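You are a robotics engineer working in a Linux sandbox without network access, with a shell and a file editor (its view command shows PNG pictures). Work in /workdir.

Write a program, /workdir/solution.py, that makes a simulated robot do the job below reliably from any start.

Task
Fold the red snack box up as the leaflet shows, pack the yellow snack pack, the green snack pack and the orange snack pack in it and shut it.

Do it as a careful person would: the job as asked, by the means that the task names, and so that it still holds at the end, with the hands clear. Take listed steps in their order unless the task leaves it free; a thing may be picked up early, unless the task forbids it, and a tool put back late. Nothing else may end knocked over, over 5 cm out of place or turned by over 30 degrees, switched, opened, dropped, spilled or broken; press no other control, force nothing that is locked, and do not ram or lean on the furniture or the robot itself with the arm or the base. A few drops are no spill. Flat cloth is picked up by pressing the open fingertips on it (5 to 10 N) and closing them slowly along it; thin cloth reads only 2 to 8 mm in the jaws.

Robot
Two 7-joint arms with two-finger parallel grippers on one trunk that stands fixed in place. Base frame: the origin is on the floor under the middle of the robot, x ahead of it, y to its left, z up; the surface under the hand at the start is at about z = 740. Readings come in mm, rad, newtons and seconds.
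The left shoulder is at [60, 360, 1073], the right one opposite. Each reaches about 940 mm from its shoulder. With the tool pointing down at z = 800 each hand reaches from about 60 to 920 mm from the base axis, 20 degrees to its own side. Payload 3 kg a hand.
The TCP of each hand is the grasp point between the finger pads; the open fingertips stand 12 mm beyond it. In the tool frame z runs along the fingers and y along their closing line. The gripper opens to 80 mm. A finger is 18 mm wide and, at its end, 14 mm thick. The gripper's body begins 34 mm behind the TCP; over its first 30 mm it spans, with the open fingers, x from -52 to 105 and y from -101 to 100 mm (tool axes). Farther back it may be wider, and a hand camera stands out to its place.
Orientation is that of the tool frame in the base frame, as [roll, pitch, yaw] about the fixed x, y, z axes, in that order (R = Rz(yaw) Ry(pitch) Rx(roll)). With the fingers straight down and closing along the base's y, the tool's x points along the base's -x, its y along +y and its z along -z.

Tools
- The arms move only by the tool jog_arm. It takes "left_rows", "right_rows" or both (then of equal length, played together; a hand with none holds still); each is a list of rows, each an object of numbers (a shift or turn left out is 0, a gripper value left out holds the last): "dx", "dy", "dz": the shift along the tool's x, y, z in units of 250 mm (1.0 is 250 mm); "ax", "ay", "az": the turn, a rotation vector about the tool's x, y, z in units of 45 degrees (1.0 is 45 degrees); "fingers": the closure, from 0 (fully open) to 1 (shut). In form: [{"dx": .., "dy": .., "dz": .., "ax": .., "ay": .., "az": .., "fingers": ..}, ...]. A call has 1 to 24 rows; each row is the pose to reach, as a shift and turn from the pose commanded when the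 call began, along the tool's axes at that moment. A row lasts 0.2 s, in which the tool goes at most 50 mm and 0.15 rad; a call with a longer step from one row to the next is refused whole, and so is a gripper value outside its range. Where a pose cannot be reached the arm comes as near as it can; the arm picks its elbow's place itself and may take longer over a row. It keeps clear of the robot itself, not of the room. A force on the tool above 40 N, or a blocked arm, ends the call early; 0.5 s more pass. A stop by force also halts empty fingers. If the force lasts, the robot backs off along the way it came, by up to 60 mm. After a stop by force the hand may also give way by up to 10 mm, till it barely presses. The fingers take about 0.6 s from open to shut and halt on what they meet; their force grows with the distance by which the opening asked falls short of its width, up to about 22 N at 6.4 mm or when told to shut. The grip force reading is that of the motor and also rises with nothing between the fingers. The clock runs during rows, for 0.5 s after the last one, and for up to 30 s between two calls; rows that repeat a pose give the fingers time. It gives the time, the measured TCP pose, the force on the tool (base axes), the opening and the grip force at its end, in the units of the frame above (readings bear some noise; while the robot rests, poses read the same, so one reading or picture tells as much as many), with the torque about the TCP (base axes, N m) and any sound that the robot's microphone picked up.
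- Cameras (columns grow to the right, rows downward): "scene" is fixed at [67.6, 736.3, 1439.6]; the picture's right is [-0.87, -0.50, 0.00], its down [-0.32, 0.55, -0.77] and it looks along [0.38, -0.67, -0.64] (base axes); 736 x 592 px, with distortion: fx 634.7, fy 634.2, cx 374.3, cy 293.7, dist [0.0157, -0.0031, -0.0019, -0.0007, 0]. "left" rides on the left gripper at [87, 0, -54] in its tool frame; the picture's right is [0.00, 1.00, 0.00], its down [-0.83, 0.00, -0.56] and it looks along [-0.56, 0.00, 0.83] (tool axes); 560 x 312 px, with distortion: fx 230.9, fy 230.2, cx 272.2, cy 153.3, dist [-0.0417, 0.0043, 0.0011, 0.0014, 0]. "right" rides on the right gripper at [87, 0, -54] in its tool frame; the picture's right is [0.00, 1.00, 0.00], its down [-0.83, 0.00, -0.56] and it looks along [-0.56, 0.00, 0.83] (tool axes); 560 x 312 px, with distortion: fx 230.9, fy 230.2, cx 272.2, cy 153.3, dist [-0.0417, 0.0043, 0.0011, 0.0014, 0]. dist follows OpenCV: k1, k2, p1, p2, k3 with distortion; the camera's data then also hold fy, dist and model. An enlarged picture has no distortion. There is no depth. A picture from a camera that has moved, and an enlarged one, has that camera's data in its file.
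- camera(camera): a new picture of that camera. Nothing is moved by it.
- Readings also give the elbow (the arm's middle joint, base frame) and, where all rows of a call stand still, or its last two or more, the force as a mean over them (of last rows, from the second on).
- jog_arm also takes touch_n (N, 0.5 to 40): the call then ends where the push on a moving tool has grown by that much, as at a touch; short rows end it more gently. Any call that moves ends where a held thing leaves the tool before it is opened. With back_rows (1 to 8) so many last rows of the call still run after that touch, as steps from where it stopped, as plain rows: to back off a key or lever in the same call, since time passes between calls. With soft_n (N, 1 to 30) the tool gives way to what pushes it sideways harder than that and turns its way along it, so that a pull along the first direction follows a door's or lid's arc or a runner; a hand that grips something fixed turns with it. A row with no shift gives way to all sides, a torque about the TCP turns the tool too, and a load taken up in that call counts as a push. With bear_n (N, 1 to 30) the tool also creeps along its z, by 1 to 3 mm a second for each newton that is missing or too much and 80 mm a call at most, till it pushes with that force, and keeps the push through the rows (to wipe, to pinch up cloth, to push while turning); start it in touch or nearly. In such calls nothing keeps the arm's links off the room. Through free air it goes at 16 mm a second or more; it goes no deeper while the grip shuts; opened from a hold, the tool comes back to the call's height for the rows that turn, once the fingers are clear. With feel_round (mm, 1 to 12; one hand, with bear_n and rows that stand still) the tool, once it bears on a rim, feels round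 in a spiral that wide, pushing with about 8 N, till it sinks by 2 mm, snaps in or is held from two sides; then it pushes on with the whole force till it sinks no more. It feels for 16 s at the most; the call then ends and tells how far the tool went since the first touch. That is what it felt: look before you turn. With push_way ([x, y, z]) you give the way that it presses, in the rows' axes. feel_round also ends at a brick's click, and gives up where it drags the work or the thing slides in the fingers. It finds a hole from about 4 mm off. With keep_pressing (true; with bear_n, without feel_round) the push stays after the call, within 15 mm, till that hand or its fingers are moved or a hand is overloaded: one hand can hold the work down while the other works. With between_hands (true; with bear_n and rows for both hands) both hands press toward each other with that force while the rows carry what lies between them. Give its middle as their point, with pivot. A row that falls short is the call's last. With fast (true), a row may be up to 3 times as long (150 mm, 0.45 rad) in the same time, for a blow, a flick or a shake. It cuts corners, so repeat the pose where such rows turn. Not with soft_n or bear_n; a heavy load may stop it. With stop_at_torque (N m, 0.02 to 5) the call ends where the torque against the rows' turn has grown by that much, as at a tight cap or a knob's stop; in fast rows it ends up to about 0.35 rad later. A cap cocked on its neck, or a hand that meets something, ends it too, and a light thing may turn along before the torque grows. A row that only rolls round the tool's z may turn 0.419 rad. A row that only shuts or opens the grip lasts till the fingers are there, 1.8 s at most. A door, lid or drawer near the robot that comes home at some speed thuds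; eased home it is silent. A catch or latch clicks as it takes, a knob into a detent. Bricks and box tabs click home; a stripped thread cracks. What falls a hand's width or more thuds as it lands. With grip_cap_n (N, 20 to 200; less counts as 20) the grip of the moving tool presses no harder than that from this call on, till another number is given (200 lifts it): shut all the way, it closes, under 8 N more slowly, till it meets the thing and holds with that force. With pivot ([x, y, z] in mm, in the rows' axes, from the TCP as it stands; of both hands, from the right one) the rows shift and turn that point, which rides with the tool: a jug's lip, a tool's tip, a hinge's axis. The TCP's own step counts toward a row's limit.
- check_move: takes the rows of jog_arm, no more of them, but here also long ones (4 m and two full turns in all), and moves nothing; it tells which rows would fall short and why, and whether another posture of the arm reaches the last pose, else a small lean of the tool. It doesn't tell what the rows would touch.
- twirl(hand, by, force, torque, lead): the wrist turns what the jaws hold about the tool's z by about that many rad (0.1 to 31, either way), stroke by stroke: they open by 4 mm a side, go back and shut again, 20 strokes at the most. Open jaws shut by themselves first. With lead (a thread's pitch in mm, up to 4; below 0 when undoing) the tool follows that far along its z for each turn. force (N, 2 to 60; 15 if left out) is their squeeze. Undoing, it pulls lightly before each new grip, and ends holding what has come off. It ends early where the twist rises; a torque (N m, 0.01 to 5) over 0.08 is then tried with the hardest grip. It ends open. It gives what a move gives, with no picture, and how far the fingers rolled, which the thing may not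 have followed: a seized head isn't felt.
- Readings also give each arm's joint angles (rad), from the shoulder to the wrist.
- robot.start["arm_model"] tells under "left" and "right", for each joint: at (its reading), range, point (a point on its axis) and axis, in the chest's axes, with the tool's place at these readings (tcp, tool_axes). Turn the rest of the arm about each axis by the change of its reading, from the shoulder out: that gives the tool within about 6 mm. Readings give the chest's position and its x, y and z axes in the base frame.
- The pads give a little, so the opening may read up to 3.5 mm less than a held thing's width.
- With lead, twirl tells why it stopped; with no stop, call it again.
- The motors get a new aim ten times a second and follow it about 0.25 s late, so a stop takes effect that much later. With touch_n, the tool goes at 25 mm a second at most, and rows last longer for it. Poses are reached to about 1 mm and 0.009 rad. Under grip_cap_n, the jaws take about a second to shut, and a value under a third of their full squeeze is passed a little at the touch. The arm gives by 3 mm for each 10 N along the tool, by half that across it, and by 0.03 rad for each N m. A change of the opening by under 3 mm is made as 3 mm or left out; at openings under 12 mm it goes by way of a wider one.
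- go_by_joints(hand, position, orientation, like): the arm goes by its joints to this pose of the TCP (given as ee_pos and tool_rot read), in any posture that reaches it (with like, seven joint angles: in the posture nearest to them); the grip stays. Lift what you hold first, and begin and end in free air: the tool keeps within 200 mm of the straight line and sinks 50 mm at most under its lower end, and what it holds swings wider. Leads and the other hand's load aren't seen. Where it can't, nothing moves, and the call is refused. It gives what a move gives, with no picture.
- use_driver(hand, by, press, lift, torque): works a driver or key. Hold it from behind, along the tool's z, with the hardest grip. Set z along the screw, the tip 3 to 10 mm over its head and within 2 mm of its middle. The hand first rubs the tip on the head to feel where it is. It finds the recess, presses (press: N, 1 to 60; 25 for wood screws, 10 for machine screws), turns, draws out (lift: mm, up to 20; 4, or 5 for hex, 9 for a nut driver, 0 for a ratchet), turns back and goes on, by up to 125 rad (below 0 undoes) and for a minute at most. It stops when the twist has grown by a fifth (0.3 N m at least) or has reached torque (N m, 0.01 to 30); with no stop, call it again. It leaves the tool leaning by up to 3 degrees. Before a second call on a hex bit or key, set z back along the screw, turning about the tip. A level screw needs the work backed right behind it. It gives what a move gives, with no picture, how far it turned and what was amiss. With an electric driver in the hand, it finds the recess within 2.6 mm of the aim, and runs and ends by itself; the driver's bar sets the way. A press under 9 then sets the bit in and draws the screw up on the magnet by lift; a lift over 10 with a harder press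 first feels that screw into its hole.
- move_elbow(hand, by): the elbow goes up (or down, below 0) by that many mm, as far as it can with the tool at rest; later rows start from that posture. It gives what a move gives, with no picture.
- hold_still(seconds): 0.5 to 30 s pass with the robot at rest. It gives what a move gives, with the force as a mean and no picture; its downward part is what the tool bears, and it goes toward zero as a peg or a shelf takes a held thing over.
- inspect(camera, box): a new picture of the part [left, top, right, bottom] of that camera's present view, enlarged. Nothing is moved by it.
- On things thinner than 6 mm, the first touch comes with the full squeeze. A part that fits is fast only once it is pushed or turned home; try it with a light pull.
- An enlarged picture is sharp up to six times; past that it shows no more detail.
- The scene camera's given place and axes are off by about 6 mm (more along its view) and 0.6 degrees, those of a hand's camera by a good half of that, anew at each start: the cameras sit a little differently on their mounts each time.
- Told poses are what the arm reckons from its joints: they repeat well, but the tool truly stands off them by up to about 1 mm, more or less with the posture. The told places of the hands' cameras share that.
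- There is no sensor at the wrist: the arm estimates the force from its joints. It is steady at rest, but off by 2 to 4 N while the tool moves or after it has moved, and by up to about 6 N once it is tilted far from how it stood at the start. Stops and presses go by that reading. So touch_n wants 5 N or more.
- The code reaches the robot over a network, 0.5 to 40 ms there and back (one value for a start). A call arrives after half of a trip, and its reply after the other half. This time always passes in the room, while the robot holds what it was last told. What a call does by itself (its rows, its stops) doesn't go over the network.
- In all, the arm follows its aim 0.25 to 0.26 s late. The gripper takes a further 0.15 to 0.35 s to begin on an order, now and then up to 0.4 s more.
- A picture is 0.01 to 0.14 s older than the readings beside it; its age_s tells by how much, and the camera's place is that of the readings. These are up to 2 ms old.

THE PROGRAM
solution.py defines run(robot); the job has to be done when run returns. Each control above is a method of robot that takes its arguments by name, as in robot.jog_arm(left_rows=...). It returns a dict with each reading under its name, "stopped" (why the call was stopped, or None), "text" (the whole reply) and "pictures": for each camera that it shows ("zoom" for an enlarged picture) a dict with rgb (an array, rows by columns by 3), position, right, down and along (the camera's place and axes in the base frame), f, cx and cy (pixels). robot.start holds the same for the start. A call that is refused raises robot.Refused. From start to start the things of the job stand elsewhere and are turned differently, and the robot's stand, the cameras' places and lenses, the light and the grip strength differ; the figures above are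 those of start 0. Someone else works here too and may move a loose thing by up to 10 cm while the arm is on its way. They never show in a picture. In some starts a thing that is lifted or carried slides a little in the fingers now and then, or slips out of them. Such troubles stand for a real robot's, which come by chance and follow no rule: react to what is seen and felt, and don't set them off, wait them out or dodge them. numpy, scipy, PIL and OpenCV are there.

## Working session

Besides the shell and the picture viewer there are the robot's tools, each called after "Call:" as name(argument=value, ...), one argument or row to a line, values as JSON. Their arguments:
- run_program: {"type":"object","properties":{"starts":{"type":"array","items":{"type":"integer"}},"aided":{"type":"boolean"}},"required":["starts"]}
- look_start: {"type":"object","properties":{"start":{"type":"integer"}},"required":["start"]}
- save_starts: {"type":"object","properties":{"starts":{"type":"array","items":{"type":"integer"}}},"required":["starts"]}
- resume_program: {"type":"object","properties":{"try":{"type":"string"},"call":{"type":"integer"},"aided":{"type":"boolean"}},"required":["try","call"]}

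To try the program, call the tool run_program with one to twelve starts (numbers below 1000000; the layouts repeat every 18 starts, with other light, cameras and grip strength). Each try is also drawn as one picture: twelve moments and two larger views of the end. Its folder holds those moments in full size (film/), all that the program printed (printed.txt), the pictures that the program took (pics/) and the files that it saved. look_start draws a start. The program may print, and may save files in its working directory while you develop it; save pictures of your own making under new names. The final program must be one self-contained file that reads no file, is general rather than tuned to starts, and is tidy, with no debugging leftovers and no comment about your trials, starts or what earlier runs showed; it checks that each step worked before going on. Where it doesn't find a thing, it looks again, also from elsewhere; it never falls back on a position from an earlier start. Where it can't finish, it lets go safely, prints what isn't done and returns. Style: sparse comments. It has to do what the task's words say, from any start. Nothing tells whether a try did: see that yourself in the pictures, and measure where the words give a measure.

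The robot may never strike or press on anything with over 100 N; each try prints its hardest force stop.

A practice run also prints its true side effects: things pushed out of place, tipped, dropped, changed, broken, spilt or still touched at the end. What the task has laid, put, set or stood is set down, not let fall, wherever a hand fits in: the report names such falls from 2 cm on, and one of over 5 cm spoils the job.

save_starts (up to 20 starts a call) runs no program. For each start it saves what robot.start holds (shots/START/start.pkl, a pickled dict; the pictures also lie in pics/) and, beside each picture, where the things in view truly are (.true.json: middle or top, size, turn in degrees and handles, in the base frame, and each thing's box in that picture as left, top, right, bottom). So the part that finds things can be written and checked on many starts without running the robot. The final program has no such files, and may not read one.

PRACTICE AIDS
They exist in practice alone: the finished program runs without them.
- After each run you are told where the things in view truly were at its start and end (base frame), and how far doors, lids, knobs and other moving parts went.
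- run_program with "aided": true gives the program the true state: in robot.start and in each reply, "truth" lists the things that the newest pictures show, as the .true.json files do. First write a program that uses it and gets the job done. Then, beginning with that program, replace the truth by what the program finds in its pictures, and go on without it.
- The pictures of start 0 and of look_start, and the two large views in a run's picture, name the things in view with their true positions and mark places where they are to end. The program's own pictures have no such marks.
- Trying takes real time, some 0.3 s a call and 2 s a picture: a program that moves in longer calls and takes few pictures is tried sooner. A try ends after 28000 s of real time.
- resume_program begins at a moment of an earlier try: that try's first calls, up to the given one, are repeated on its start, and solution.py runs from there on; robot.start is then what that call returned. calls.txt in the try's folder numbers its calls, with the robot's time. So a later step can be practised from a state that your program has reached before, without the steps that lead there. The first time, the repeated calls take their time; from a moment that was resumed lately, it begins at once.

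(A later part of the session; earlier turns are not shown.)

View /tmp/m.png

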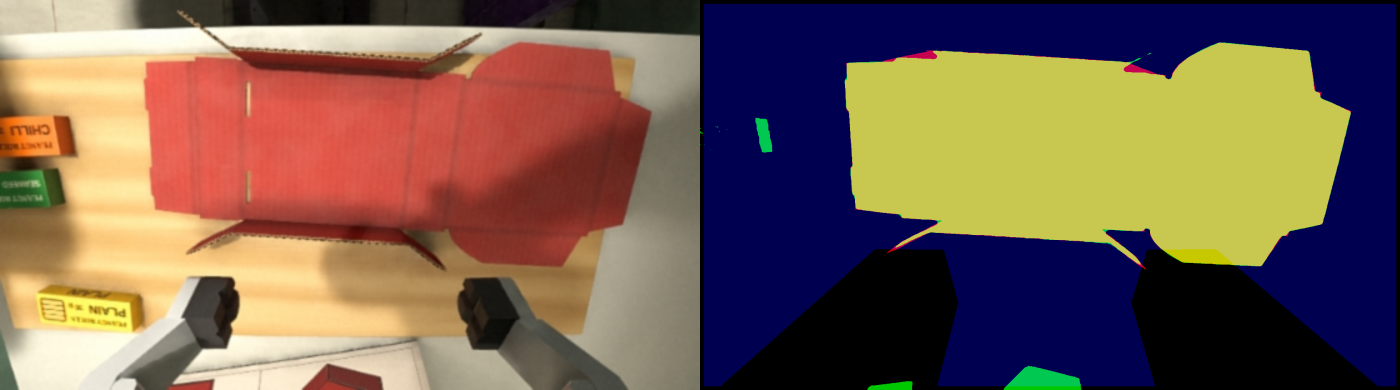

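```bash
cd /workdir/dev && ./b.sh && wc -l lib.py see.py fold.py pack.py lid.py job.py dbg.py main.py
```

```text
  228 lib.py
  264 see.py
  195 fold.py
   54 pack.py
   88 lid.py
  277 job.py
  183 dbg.py
    6 main.py
 1295 total
```

```bash
cd /workdir/dev && cat lib.py
```

```text
"""Folds the snack box, packs it and shuts it.

Places on the box are (u, v, z) in mm from the middle of its base: u away from the robot,
v towards the lid, z up from the board. Angles are in degrees.
"""
from contextlib import suppress

import numpy as np
import cv2
from scipy.ndimage import map_coordinates
from scipy.optimize import least_squares
from scipy.spatial.transform import Rotation as Rot

X, Y, Z = np.eye(3)
DOWN = np.diag([-1.0, 1.0, -1.0])
HANDS = ("left", "right")
MID_YAW = {"left": -80.0, "right": 80.0}
SHOULDER = {"left": (60, 360), "right": (60, -360)}
TIP = np.array([0.0, 0.0, 12.0])


def vec(*a):
    return np.array(a, float)


def turn(axis, deg):
    axis = np.asarray(axis, float)
    return Rot.from_rotvec(axis / np.linalg.norm(axis) * np.radians(deg)).as_matrix()


def cs(deg):
    return np.cos(np.radians(deg)), np.sin(np.radians(deg))


def wrap(deg, mid=0.0, period=360.0):
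    return (deg - mid + period / 2) % period - period / 2 + mid


def attitude(yaw, lean=(0, 0)):
    """Fingers down, turned by yaw, the wrist leaning by `lean` degrees towards x and y."""
    return Rot.from_rotvec(np.radians([-lean[1], lean[0], 0])).as_matrix() @ turn(Z, yaw) @ DOWN


def yaw_lean(R, hand):
    up = -R[:, 2]
    s = np.hypot(up[0], up[1])
    lean = up[:2] / max(s, 1e-9) * np.degrees(np.arctan2(s, up[2]))
    M = Rot.from_rotvec(np.radians([lean[1], -lean[0], 0])).as_matrix() @ R @ DOWN
    return vec(wrap(np.degrees(np.arctan2(M[1, 0], M[0, 0])), MID_YAW[hand]), *lean)


def apart(a, b):
    return np.linalg.norm(a[0] - b[0]) + 100 * np.linalg.norm(a[1] - b[1])


class Frame:
    """A level frame in the room."""

    def __init__(self, origin, yaw):
        self.o, self.yaw, self.R = np.array(origin, float), float(yaw), turn(Z, yaw)

    def world(self, p):
        return self.o + np.asarray(p, float) @ self.R.T

    def local(self, p):
        return (np.asarray(p, float) - self.o) @ self.R

    def sub(self, origin, yaw):
        return Frame(self.world(origin), self.yaw + yaw)

    def pose(self, p, yaw=0, lean=(0, 0), gap=None, tip=TIP):
        """The tool pose that puts the tool's point `tip` at p."""
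        R = self.R @ attitude(yaw, lean)
        return self.world(p) - R @ np.asarray(tip, float), R, gap


ROOM = Frame((0, 0, 0), 0)
PARK = {"left": ROOM.pose((430, 510, 1000), -60), "right": ROOM.pose((440, -360, 1000), 60)}


class Trouble(Exception):
    """A step that did not go as it should."""


class Bot:
    """Moves the hands through poses (place, turn, gap between the fingers)."""

    def __init__(self, robot):
        self.robot = robot
        self.now = dict(robot.start)
        self.cmd = {h: self.pose(h) for h in HANDS}
        self.mounts = {h: np.zeros(6) for h in HANDS}
        self.holder = None

    def call(self, tool, **args):
        try:
            self.now.update(getattr(self.robot, tool)(**args))
        except self.robot.Refused as why:
            raise Trouble(f"{tool} was refused: {why}") from None

    def pose(self, h):
        return np.array(self.now[h + "_ee_pos"], float), Rot.from_euler("xyz", self.now[h + "_tool_rot"]).as_matrix()

    def point(self, h, tip=TIP):
        p, R = self.pose(h)
        return p + R @ np.asarray(tip, float)

    def opening(self, h):
        return self.now[h + "_opening"]

    def sync(self, h):
        self.cmd[h] = self.pose(h)

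    def rows(self, h, poses):
        p0, R0 = self.cmd[h]
        out = []
        for p, R, gap in poses:
            shift = R0.T @ (p - p0) / 250
            spin = Rot.from_matrix(R0.T @ R).as_rotvec() / (np.pi / 4)
            row = dict(zip(("dx", "dy", "dz", "ax", "ay", "az"), map(float, (*shift, *spin))))
            if gap is not None:
                row["fingers"] = float(np.clip(1 - gap / 80, 0, 1))
            out.append(row)
        return out

    def path(self, h, way, step):
        p0, R0 = self.cmd[h]
        a0 = yaw_lean(R0, h)
        out = []
        for p, R, gap in way:
            a = yaw_lean(R, h)
            n = int(max(1, np.ceil(np.linalg.norm(p - p0) / step), np.ceil(np.linalg.norm(a - a0) / 7.5)))
            for k in np.arange(1, n + 1) / n:
                ak = a0 + (a - a0) * k
                out.append((p0 + (p - p0) * k, attitude(ak[0], ak[1:]), gap))
            p0, a0 = p, a
        return out

    def go(self, ways, step=40.0, carry=False, **opts):
        """Plays each hand's way; tells whether a touch ended it."""
        paths = {h: self.path(h, w, step) for h, w in ways.items()}
        n = max(len(v) for v in paths.values())
        paths = {h: v + [v[-1]] * (n - len(v)) for h, v in paths.items()}
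        i = 0
        while i < n:
            part = {h: v[i:i + 24] for h, v in paths.items()}
            self.call("jog_arm", **{h + "_rows": self.rows(h, v) for h, v in part.items()}, **opts)
            self.trace(part, opts)
            stop = self.now["stopped"] or ("out of reach" if "out of reach" in self.now["text"] else None)
            if not stop:
                self.cmd.update({h: v[-1][:2] for h, v in part.items()})
                i += 24
                continue
            for h in paths:
                self.sync(h)
            lost = "held thing left" in stop
            if lost and not carry:
                i += max(1, min(int(np.argmin([apart(pose, self.cmd[h]) for pose in v])) for h, v in part.items()))
            elif "touch_n" in opts and self.now["stopped"] and not lost:
                return True
            else:
                raise Trouble(stop)
        return False

    def move(self, h, way, step=40.0, **opts):
        return self.go({h: way}, step, **opts)

    def shifted(self, h, by=0, gap=None):
        return self.cmd[h][0] + np.asarray(by, float), self.cmd[h][1], gap

    def shift(self, h, by, step=40.0, gap=None, **opts):
        return self.move(h, [self.shifted(h, by, gap)], step, **opts)

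    def grip(self, h, gap):
        self.move(h, [self.shifted(h, gap=gap)] * 3)
        return self.opening(h)

    def ease_grip(self, h, force):
        """Lessens the squeeze of shut fingers."""
        full = max(self.now[h + "_grasp_force"], force)
        self.grip(h, self.opening(h) - 6.4 * force / full)

    def touch(self, h, depth, force=6):
        return self.shift(h, -depth * Z, 1.5, touch_n=force)

    def bear(self, h, force, rows=5, **opts):
        self.move(h, [self.shifted(h)] * rows, bear_n=force, push_way=list(self.cmd[h][1].T @ -Z), **opts)

    def release(self, h, height=70):
        """Lifts a hand off what it bears on; bearing has moved its commanded pose."""
        if h == self.holder:
            self.holder = None
        self.move(h, [self.shifted(h, 12 * Z), self.shifted(h, height * Z)])
        self.sync(h)

    def wait(self, seconds):
        self.call("hold_still", seconds=seconds)

    def swing(self, h, pose, out=0.0):
        """Goes by the joints, to a posture with the elbow over the line from the shoulder to the wrist,
        or leaning `out` (rad): that turns the bulge of the forearm away from the other arm."""
        p, R, _ = pose
        x, y = (p - 210 * R[:, 2])[:2] - SHOULDER[h]
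        sense = -1 if h == "left" else 1
        bearing = np.arctan2(y, x)
        like = vec(sense * bearing, 0.2, 0, 2.3, 0, 0.7, sense * (bearing - np.radians(yaw_lean(R, h)[0])))
        if out:
            twist = np.interp(np.hypot(x, y), (330, 450, 600), (2.1, 1.5, 0.8))
            like += (-twist, out - 0.2, twist, 0.2, -1.3 * out, 0, 0.9 * out)
        self.call("go_by_joints", hand=h, position=list(p), orientation=list(Rot.from_matrix(R).as_euler("xyz")), like=list(like))
        self.sync(h)

    def fly(self, h, pose, out=0.0):
        """Goes to a pose high over the table and opens the fingers."""
        if apart(self.cmd[h], pose) > 10:
            p = self.cmd[h][0]
            if p[2] < 920:
                self.move(h, [self.shifted(h, max(0, 850 - p[2]) * Z), self.shifted(h, vec(*(pose[0] - p)[:2] / 3, 930 - p[2]))])
            self.swing(h, pose, out)
            if self.opening(h) < 78:
                self.grip(h, 80)

    def park(self, h):
        self.fly(h, PARK[h])

    def look(self, h):
        self.call("camera", camera=h)
        return View(h, self.now["pictures"][h], self.pose(h), self.opening(h), self.mounts[h])
```

```bash
cd /workdir/dev && cat see.py fold.py
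```

```text
# ---------------------------------------------------------------- seeing

LENS = vec(87, 0, -54)
FINE = 3
TABLE = 740
BOARD = (340, 760, 12)
PACK = (120, 42, 20)
PACKS = ("yellow", "green", "orange")


def mirrored(half):
    return half + [(-u, v) for u, v in half[::-1]]


# name: (parent, a point on the hinge, the way from the hinge, outline when flat)
PANELS = {
    "base": (None, (0, 0), (0, 1), mirrored([(86.5, -91.3), (86.5, 91.8)])),
    "front": ("base", (0, -91.3), (0, -1), mirrored([(87, -140), (87, -91.3)])),
    "rim": ("front", (0, -140), (0, -1), mirrored([(82.5, -147), (82.5, -140)])),
    "inner": ("rim", (0, -147), (0, -1), mirrored([(30, -194), (31, -196.5), (62, -196.5), (63, -194), (80, -194), (82.5, -147)])),
    "back": ("base", (0, 91.8), (0, 1), mirrored([(86, 91.8), (86, 140.8)])),
    "lid": ("back", (0, 140.8), (0, 1), mirrored([(82, 140.8), (82, 313.8)])),
    "flap": ("lid", (0, 313.8), (0, 1), mirrored([(76, 313.8), (65, 353)])),
}
END = {-1: "near", 1: "far"}
for su, end in END.items():
    for name, parent, hinge, way, outline in (
            ("side", "base", (86.5, 0), (1, 0), [(86.5, -90), (135, -90), (135, 90), (86.5, 90)]),
            ("front ear", end + " side", (0, -88.3), (0, -1), [(89, -148), (123, -148), (132.5, -129), (132.5, -88.3), (89, -88.3)]),
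            ("back ear", end + " side", (0, 88.5), (0, 1), [(89, 144), (123, 144), (132.5, 125), (132.5, 88.5), (89, 88.5)]),
            ("wing", "lid", (82, 0), (1, 0), [(82, 147), (89, 148), (97, 153), (105, 162), (113, 175), (122, 192), (122, 290), (82, 307)])):
        PANELS[end + " " + name] = (parent, (su * hinge[0], hinge[1]), (su * way[0], way[1]), [(su * u, v) for u, v in outline])


def beads(corners, step=5.0):
    """Points along a closed outline, its corners among them."""
    a = np.array(corners, float)
    return np.vstack([np.linspace(p, q, int(np.linalg.norm(q - p) / step) + 1, endpoint=False) for p, q in zip(a, np.roll(a, -1, 0))])


RIMS = {name: beads(panel[3]) for name, panel in PANELS.items()}


def box_faces(state, eye):
    """The outline, in the room, of the face that each panel turns to the eye."""
    placed = {None: (turn(Z, state["yaw"]), vec(state["x"], state["y"], state["z"] + 1.5))}
    faces = []
    for name, (parent, hinge, way, _) in PANELS.items():
        R, t = placed[parent]
        if state.get(name):
            bent, hinge = turn((way[1], -way[0], 0), state[name]), vec(*hinge, 0)
            R, t = R @ bent, t + R @ (hinge - bent @ hinge)
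        placed[name] = R, t
        faces.append(RIMS[name] @ R[:, :2].T + t + 1.5 * R[:, 2] * np.sign((eye - t) @ R[:, 2]))
    return faces


def signed_distance(mask):
    mask = mask.astype(np.uint8)
    depth = cv2.distanceTransform(mask, cv2.DIST_L2, 5) - cv2.distanceTransform(1 - mask, cv2.DIST_L2, 5)
    return (depth - 0.5 * np.sign(depth)) / FINE


def solid(mask):
    """The mask with its slits and holes filled."""
    mask = cv2.morphologyEx(mask.astype(np.uint8), cv2.MORPH_CLOSE, cv2.getStructuringElement(cv2.MORPH_ELLIPSE, (4 * FINE + 1,) * 2))
    return cv2.drawContours(mask, cv2.findContours(mask, cv2.RETR_EXTERNAL, cv2.CHAIN_APPROX_SIMPLE)[0], -1, 1, -1)


def sample(image, px):
    return map_coordinates(image, px.T[::-1], order=1, mode="nearest")


class View:
    """A hand camera's picture; mount is that camera's error (mm and degrees, in its own axes)."""

    def __init__(self, hand, picture, tool, gap, mount):
        self.hand, self.c, self.mount = hand, picture, mount
        self.axes = np.array([picture[k] for k in ("right", "down", "along")], float).T
        rgb = cv2.GaussianBlur(picture["rgb"].astype(np.float32), (0, 0), 0.6)
        self.rgb = cv2.resize(rgb, None, fx=FINE, fy=FINE, interpolation=cv2.INTER_LINEAR)
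        self.clear = np.zeros(self.rgb.shape[:2], np.uint8)
        self.clear[3 * FINE:-3 * FINE, 3 * FINE:-3 * FINE] = 1
        for s in (-1, 1):
            finger = [(x, s * (gap / 2 + y), z) for x in (-15, 15) for y, z in ((-5, 16), (19, 16), (-5, -40), (40, -40))]
            cv2.fillConvexPoly(self.clear, cv2.convexHull(self.pixels(tool[0] + np.array(finger) @ tool[1].T, np.zeros(6)).astype(np.int32)), 0)
        r, g, b = cv2.split(self.rgb)
        self.redness = (r - g - np.abs(g - b)) / (r + 10)
        self.red = solid(self.redness > 0.27)
        self.depth = signed_distance(self.red)

    def eye(self, mount=None):
        mount = self.mount if mount is None else mount
        return self.c["position"] + self.axes @ mount[:3], self.axes @ Rot.from_rotvec(np.radians(mount[3:])).as_matrix()

    def pixels(self, points, mount=None):
        eye, axes = self.eye(mount)
        p = (points - eye) @ axes
        x, y = np.clip(p[:, :2] / np.maximum(p[:, 2:], 1), -2, 2).T
        k1, k2, p1, p2, k3 = self.c["dist"]
        rr = x * x + y * y
        k = 1 + rr * (k1 + rr * (k2 + rr * k3))
        u = self.c["cx"] + self.c["f"] * (x * k + 2 * p1 * x * y + p2 * (rr + 2 * x * x))
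        v = self.c["cy"] + self.c["fy"] * (y * k + 2 * p2 * x * y + p1 * (rr + 2 * y * y))
        return (np.c_[u, v] + 0.5) * FINE - 0.5

    def draw(self, faces, mount=None):
        mask = np.zeros_like(self.clear)
        for face in faces:
            cv2.fillPoly(mask, [np.round(self.pixels(face, mount) * 16).astype(np.int32)], 1, shift=4)
        return mask

    def mismatch(self, state):
        drawn = self.draw(box_faces(state, self.eye()[0]))
        return np.count_nonzero((drawn ^ self.red) & self.clear)

    def chart(self, image, centre, reach, cell):
        """The image laid on the level square around centre; NaN where that is hidden."""
        s = np.arange(-(reach // cell), reach // cell + 1) * cell
        px = self.pixels(centre + np.stack(np.meshgrid(s, s, [0], indexing="ij"), -1).reshape(-1, 3))
        return np.where(sample(self.clear, px) > 0, sample(image.astype(np.float32), px), np.nan).reshape(len(s), len(s))

    def colours(self):
        """Masks of the board and of each pack, told apart by how their colours differ from the board's."""
        hue, rich, bright = cv2.split(cv2.cvtColor(self.rgb / 255, cv2.COLOR_RGB2HSV))
        wood = (hue > 27) & (hue < 45) & (rich > 0.28) & (rich < 0.62)
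        hue0, rich0 = (np.median(hue[wood]), np.median(rich[wood])) if wood.mean() > 0.02 else (36, 0.45)
        return {"board": (hue < 65) & (rich > 0.62 * rich0) | (self.red > 0),
                "yellow": (hue > hue0 + 7) & (hue < 66) & (rich > 0.9 * rich0),
                "green": (hue > 66) & (hue < 150) & (rich > 0.29) & (bright > 0.13),
                "orange": (hue > 13) & (hue < hue0 - 5) & (rich > 1.1 * rich0)}


def aim(target, far, yaw, lean):
    """The pose from which a hand's camera sees the target, clear of the fingers."""
    R = attitude(yaw, lean)
    return target - R @ (LENS + far * vec(-0.44, 0, 0.9)), R, 80


def find_rectangle(chart, centre, cell, size, yaws):
    """The frame of the rectangle that stands out best from its surroundings, and by how much."""
    k = int((np.hypot(*size) / 2 + 15) / cell)
    x, y = np.mgrid[-k:k + 1, -k:k + 1] * cell
    best = -1, None
    for yaw in yaws:
        c, s = cs(yaw)
        out = np.maximum(np.abs(c * x + s * y) - size[0] / 2, np.abs(c * y - s * x) - size[1] / 2)
        inside = np.clip(0.5 - out / cell, 0, 1)
        ring = np.clip(0.5 - (out - 10) / cell, 0, 1) - inside
        score = cv2.filter2D(chart, -1, inside / inside.sum() - ring / ring.sum(), borderType=cv2.BORDER_CONSTANT)
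        if score.max() > best[0]:
            at = (np.unravel_index(score.argmax(), score.shape) - vec(*score.shape) // 2) * cell
            best = score.max(), Frame(centre + vec(*at, 0), yaw)
    return best


def find_board(views, centre):
    charts = np.ma.masked_invalid([view.chart(view.colours()["board"], centre, 640, 4) for view in views])
    return find_rectangle(charts.mean(0).filled(0.5) - 0.5, centre, 4, BOARD[:2], np.arange(-12, 12.1, 0.5))


def areas(mask):
    """For each cell, the size of the patch that it belongs to."""
    _, patches, stats, _ = cv2.connectedComponentsWithStats(mask, connectivity=4)
    return stats[patches, cv2.CC_STAT_AREA]


def bounds(points):
    """The middle, the length and width, and the yaw of the smallest rectangle around level points."""
    a, b, c, _ = cv2.boxPoints(cv2.minAreaRect(points[:, :2].astype(np.float32)))
    short, long = sorted((b - a, c - b), key=np.linalg.norm)
    return (a + c) / 2, np.linalg.norm([long, short], axis=1), np.degrees(np.arctan2(long[1], long[0]))


def find_pack(view, name, centre, reach):
    """The pack's frame, on the level of centre, or None; and whether its whole outline is seen."""
    cell, middle = 1.5, centre + PACK[2] / 2 * Z
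    raw = (view.chart(view.colours()[name], middle, reach, cell) > 0.5).astype(np.uint8)
    # Fill in the print, then drop the fringes of edges between other colours, and what is too large.
    body = cv2.morphologyEx(raw, cv2.MORPH_CLOSE, np.ones((3, 3)))
    body[areas(1 - body) < 3500 / cell ** 2] = 1
    body = cv2.morphologyEx(body, cv2.MORPH_OPEN, np.ones((5, 5)))
    body[areas(body) > 11000 / cell ** 2] = 0
    contrast, rough = find_rectangle((body + (body | raw)) / 2, centre, cell, PACK[:2], range(0, 180, 6))
    if contrast < 0.27:
        return None, False
    eye = view.eye()[0]
    for mask in (body, cv2.morphologyEx(body | raw, cv2.MORPH_OPEN, np.ones((2, 2)))):
        spots = np.insert((np.argwhere(mask) - len(mask) // 2) * cell + centre[:2], 2, 0, axis=1)
        spots = spots[(np.abs(rough.local(spots)[:, :2]) < (85, 34)).all(1)]
        if len(spots) * cell ** 2 > 2500:
            at, size, yaw = bounds(spots)
            corners = Frame((*at, middle[2]), yaw).world((np.indices((2, 2, 2)).reshape(3, -1).T - 0.5) * PACK)
            cast, due, _ = bounds(eye + (corners - eye) * (middle[2] - eye[2]) / (corners[:, 2:] - eye[2]))
            if (np.abs(size - due) < (9, 7)).all():
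                return Frame((*(2 * at - cast), centre[2]), yaw), True
    return rough, False


def fit_box(views, state, free, tune=()):
    """Fits the named values of the box's state, and the mounts of the cameras in `tune`, to the red outline.
    Returns the state and the share of its outline that is really there."""
    state = dict(state)
    mounts = {view.hand: view.mount for view in views}
    x = np.concatenate([[state.get(name, 0.0) for name in free]] + [mounts[h] for h in tune])
    expected = np.concatenate([x[:len(free)], np.zeros(6 * len(tune))])
    leeway = np.concatenate([np.full(len(free), 20), np.tile([4, 4, 4, 0.4, 0.4, 0.4], len(tune))])

    def outline(x):
        state.update(zip(free, x))
        mounts.update(zip(tune, x[len(free):].reshape(-1, 6)))
        return [box_faces(state, view.eye(mounts[view.hand])[0]) for view in views]

    def misses(x, keep):
        off = [sample(view.depth, view.pixels(np.vstack(faces)[k], mounts[view.hand])) for view, faces, k in zip(views, outline(x), keep)]
        return np.concatenate(off + [(x - expected) / leeway])

    for scale in (6, 2, 0.7):
        keep = []
        for view, faces in zip(views, outline(x)):
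            px = view.pixels(np.vstack(faces), mounts[view.hand])
            drawn = signed_distance(solid(view.draw(faces, mounts[view.hand])))
            keep.append((sample(drawn, px) < 0.45) & (sample(view.clear, px) > 0))
        if sum(k.sum() for k in keep) < 40:
            return state, 0.0
        x = x - 1 + least_squares(lambda d: misses(x + d - 1, keep), np.ones(len(x)), diff_step=0.02, loss="cauchy", f_scale=scale, max_nfev=30).x
    share = float(np.mean(np.abs(misses(x, keep)[:-len(x)]) < 2))
    for view in views:
        view.mount[:] = mounts[view.hand]
    return state, share


def search_box(view, state, panels):
    """Rough values for a box that isn't as expected."""
    def middle(mask):
        chart = view.chart(mask, vec(state["x"], state["y"], state["z"]), 520, 4) > 0.5
        sizes = areas(chart.astype(np.uint8)) * chart
        return np.argwhere(sizes == sizes.max()).mean(0) * 4

    for _ in range(3):
        x, y = (state["x"], state["y"]) + middle(view.red) - middle(view.draw(box_faces(state, view.eye()[0])))
        state = {**state, "x": x, "y": y}
    steps = {"yaw": 4, "x": 6, "y": 6, **dict.fromkeys(panels, 16)}
    for shrink in (1, 1, 2, 4):
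        for name, step in steps.items():
            tries = [{**state, name: state.get(name, 0) + k * step / shrink} for k in sorted(range(-7, 8), key=abs)]
            costs = np.array([view.mismatch(t) for t in tries])
            state = tries[np.argmax(costs <= 1.03 * costs.min())]
    return state


def ear_angle(view, state, name):
    """An ear that sticks out shows in the outline; one that stands over red card, by its brown top edge."""
    angle = min((90, -30, -45, -15), key=lambda a: view.mismatch({**state, name: a}))
    if angle < 0:
        return angle
    u, v = np.abs(RIMS[name]).T
    top, angles = (u > 132) & (v > 97), np.arange(0, 141, 2)
    edges = [box_faces({**state, name: a}, view.eye()[0])[list(PANELS).index(name)][top] for a in angles]
    redness = np.array([sample(view.redness, view.pixels(edge)).mean() for edge in edges])
    dip = np.minimum(redness[:-10], redness[10:]) - redness[5:-5]
    return angles[5 + dip.argmax()] + 3 if dip.max() > 0.06 else angle


# ---------------------------------------------------------------- folding

CORNER = vec(-9, -14, 12)
SQUARE = {"left": -90, "right": 90}


def land(b, h, pose):
    """Sets the fingertips on the card."""
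    p, R, gap = pose
    b.move(h, [(p + 70 * Z, R, gap), (p + 7 * Z, R, gap)])
    if not b.touch(h, 16, 7):
        raise Trouble("no card under the fingers")


def hold(b, h, pose, force=22, out=0.0):
    b.fly(h, (pose[0] + 140 * Z, *pose[1:]), out)
    land(b, h, pose)
    b.bear(h, force, keep_pressing=True)
    b.holder = h


def feel_board(b, F):
    """The height of the board under the blank."""
    land(b, "left", F.pose((0, 0, 3), gap=80))
    level = b.point("left")[2] - 3; st(b, "landed %.1f" % level, "left")
    b.release("left")
    return level


def drag_blank(b, way):
    """Draws the blank through the frames in `way`."""
    land(b, "left", way[0].pose((0, 30, 3), gap=80))
    b.bear("left", 15)
    z = way[0].local(b.cmd["left"][0])[2] - TIP[2]
    b.move("left", [G.pose((0, 30, z)) for G in way], 10, bear_n=15); st(b, "dragged", "left")
    b.release("left")


def fold_panel(b, h, H, width, top, side=0):
    """Folds a panel to `top` and lets it spring back. H lies on its hinge, with x away from the panel."""
    spin = 90 if top > 130 else 0

    def at(x, z, a=0):
        return H.pose((x, 9, z), 90 - spin * np.interp(a, (55, 115), (0, 1)), (-np.interp(a, (22, 50), (0, 20)), side), 0, CORNER)

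    def arc(a):
        c, s = cs(a)
        back = np.interp(a, (20, 45, 70, 90, 130), (-4, -2, 1.5, 1.5, 0))
        m, n = cs(np.interp(a, (22, 50, 70, 180), (90, 70, 70, 180)))
        return at(-width * c + 9 * m - back * n, max(floor + 2, 1.5 + width * s - 9 * n - back * m), a)

    b.move(h, [at(-width - 8, 70), at(-width - 8, 6)])
    b.touch(h, 10)
    floor = H.local(b.point(h, CORNER))[2]
    # Friction lifts the edge; it stays high enough for the finger to get under it.
    b.move(h, [at(-width - 6, floor + 0.3), at(5 - width, floor + 0.3)], 2.5); st(b, "in z0=%.1f" % floor, h, H, CORNER)
    b.move(h, [at((5 - width) * cs(a)[0], floor + (width - 5) * cs(a)[1]) for a in (3, 6, 10, 15, 20, 26, 32, 38, 44, 50, 56)]); st(b, "up", h, H, CORNER)
    b.move(h, [at(-width - 8, 0.75 * width), at(-width - 8, floor + 2)], 12); st(b, "out")
    b.move(h, [arc(a) for a in range(18, 56, 5)], 5); st(b, "53", h, H, CORNER)
    b.move(h, [arc(58 + (top - 58) * cs(a)[1]) for a in range(0, 91, 3)]); st(b, "top", h, H, CORNER)
    b.wait(3 if spin else 2); st(b, "held", h, H, CORNER)
    if spin:
        b.move(h, [arc(a) for a in np.linspace(top, 115, 5)] + [at(-14, 42, 115), at(-20, 100, 115)], 12); st(b, "rest")
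    else:
        b.move(h, [arc(a) for a in np.linspace(top, 70, 6)] + [at(-36, 30, 70), at(-50, 70, 70)], 12); st(b, "rest")


def fold_lengthwise(b, F, su, v, hinge, width, top=168):
    """Stands up a side or a wing, while the other hand holds the card down across from it."""
    if su < 0:
        h = "right"
        hold(b, "left", F.pose((hinge - 37, v, 5), -180, (20, 0), 80), out=0.3)
        b.move(h, [F.pose((-hinge - width - 30, v - 60, 110), 90, gap=0)])
    else:
        h = "left"
        b.fly(h, F.pose((140, v + 110, 130), -90), out=0.2)
        hold(b, "right", F.pose((41 - hinge, v, 5), 0, (-15, 0), 80))
    fold_panel(b, h, F.sub((su * hinge, v, 0), 90 + su * 90), width, top)
    b.release(b.holder)


def fold_ear(b, h, F, su, sv, start, top=160):
    """Turns the ear at the corner su, sv inwards between the finger pads."""
    def at(a, gap, z=25.5):
        r = np.interp(a, (60, 120), (40, 52 if sv < 0 else 49))
        return F.pose((su * (86.5 + z / 30 - r * cs(a)[1]), sv * (88.4 + r * cs(a)[0]), z), SQUARE[h] + su * sv * a, (su * 2, 0), gap)

    gap = 70 if start < 30 else 30
    b.move(h, [at(start, gap, 85), at(start, gap)], 20)
    b.grip(h, 6)
    b.move(h, [at(a, 6) for a in np.linspace(start, top, 27)]); st(b, "ear top", h, F)
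    b.wait(4); st(b, "held", h, F)
    b.move(h, [at(a, 6) for a in np.linspace(top, 100, 10)])
    b.move(h, [at(100, 36)])
    b.move(h, [at(100, 36, 85)]); st(b, "ear rest")


def square_side(b, h, F, su):
    at = lambda u, z: F.pose((su * (u + 14), 50 if h == "left" else -20, z), SQUARE[h], gap=0)
    b.move(h, [at(106, 85), at(106, 38), at(85.5, 38)], 15); st(b, "nudge", h, F)
    b.move(h, [at(106, 38), at(106, 90)], 25); st(b, "nudged")


def fold_ears(b, h, F, corners):
    ready = F.pose((corners[0][0] * 100, corners[0][1] * 130, 130), SQUARE[h], gap=40)
    if h == "right":
        hold(b, "left", F.pose((0, 290, 3), -90, (0, 18), 80), 20)
        b.move(h, [ready])
    else:
        b.fly(h, ready, out=0.3)
        hold(b, "right", F.pose((0, -170, 3), 90, (0, -15), 80), 20)
    for su, sv, start in corners:
        fold_ear(b, h, F, su, sv, start)
        if sv > 0:
            square_side(b, h, F, su)
    b.release(b.holder)


def fold_front(b, F):
    """Lifts the front wall, rolls the inner wall over the ears and presses its tabs home."""
    h, u = "right", -12

    def outer(v, z, lean=0, gap=0):
        return F.pose((u, v, z), 0, (0, lean), gap, (0, gap / 2 + 14, 12))

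    def arc(a, gap=0):
        r = np.interp(a, (0, 20, 30, 40, 50, 60, 75), (98.7, 99.5, 99.5, 98, 94, 90, 88))
        return outer(-91.3 - r * cs(a)[0], floor + r * cs(a)[1], -min(30, a), gap)

    hold(b, "left", F.pose((15, 128, 3), -180, gap=80), out=0.45)
    b.move(h, [outer(-202, 110), outer(-202, 6)])
    b.touch(h, 12)
    floor = F.local(b.point(h))[2]
    b.move(h, [outer(-200, floor + 0.3), outer(-190, floor + 0.1)], 2.5); st(b, "in z0=%.1f" % floor, h, F)
    b.move(h, [arc(a) for a in (2, 4, 7, 10, 14, 18)]); st(b, "18", h, F)
    b.move(h, [arc(a) for a in (22, 26, 30, 35, 40, 45, 50, 55)]); st(b, "55", h, F)
    b.move(h, [b.shifted(h, gap=60)] * 2)
    b.move(h, [arc(a, 60) for a in (72, 78, 84, 90)]); st(b, "90", h, F)
    for v, z, gap in ((-78, 85, 60), (-66, 78, 60), (-60, 70, 50), (-55, 64, 43), (-49, 60, 38)):
        b.move(h, [outer(v, z, -30, gap)], 7); st(b, "roll", h, F)
    for z, lean, gap in ((30, 27, 38), (26, 22, 38), (20, 14, 34), (14, 8, 26)):
        b.move(h, [F.pose((u, -92.8, z), 0, (0, -lean), gap, (0, -gap / 2, 12))], 4); st(b, "down", h, F)
    b.move(h, [F.pose((u, -80, 9), gap=26)] * 2, 3)
    for _ in range(6):
        b.move(h, [F.pose((u, -94 + max(b.opening(h) - 6, 9) / 2, 9.5), gap=0)] * 5); st(b, "pinch %.1f %.0fN" % (b.opening(h), b.now["right_grasp_force"]), h, F)
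        if b.opening(h) < 9.8:
            b.ease_grip(h, 15); st(b, "eased %.0f" % b.now["right_grasp_force"])
            for force in (19, 29):
                b.bear(h, force, 10); st(b, "palm", h, F)
                if "click" in b.now["text"]:
                    break
            b.shift(h, force / 3 * Z)
            break
    b.grip(h, 60)
    b.release(h, 80)
    b.release("left", 100); st(b, "released")


def seat_front(b, F):
    h = "right"
    b.park("left")
    for u in (-46, 46):
        b.move(h, [F.pose((u, -78.5, z), 90, gap=0) for z in (100, 58)])
        b.touch(h, 10, 7)
        b.bear(h, 15, 8); st(b, "seat", h, F)
        b.release(h, 50)


def crease_flap(b, F, top=130):
    b.move("left", [F.pose((20, 420, 120), 0, (12, 0), 0)])
    hold(b, "right", F.pose((0, 172, 3), 90, (0, -10), 50, (9, 0, 12)))
    fold_panel(b, "left", F.sub((1, 313.8, 0), -90), 39.2, top, 12)
    b.release("right", 110)


def pinch_front(b, F, u=0):
    at = lambda z: F.pose((u, -88, z), gap=22)
    b.move("right", [at(110), at(60)])
    b.move("right", [at(26)], 15)
    if not 5 < b.grip("right", 0) < 13:
        raise Trouble("the front wall isn't between the fingers")


def free_front(b):
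    b.grip("right", 20)
    b.shift("right", 40 * Z)


def draw_tray(b, F, G):
    b.park("left")
    pinch_front(b, F); st(b, "pinched %.1f" % b.opening("right"), "right", F)
    b.move("right", [G.pose((0, -88, 26.3))], 15)
    free_front(b); st(b, "drawn")
```

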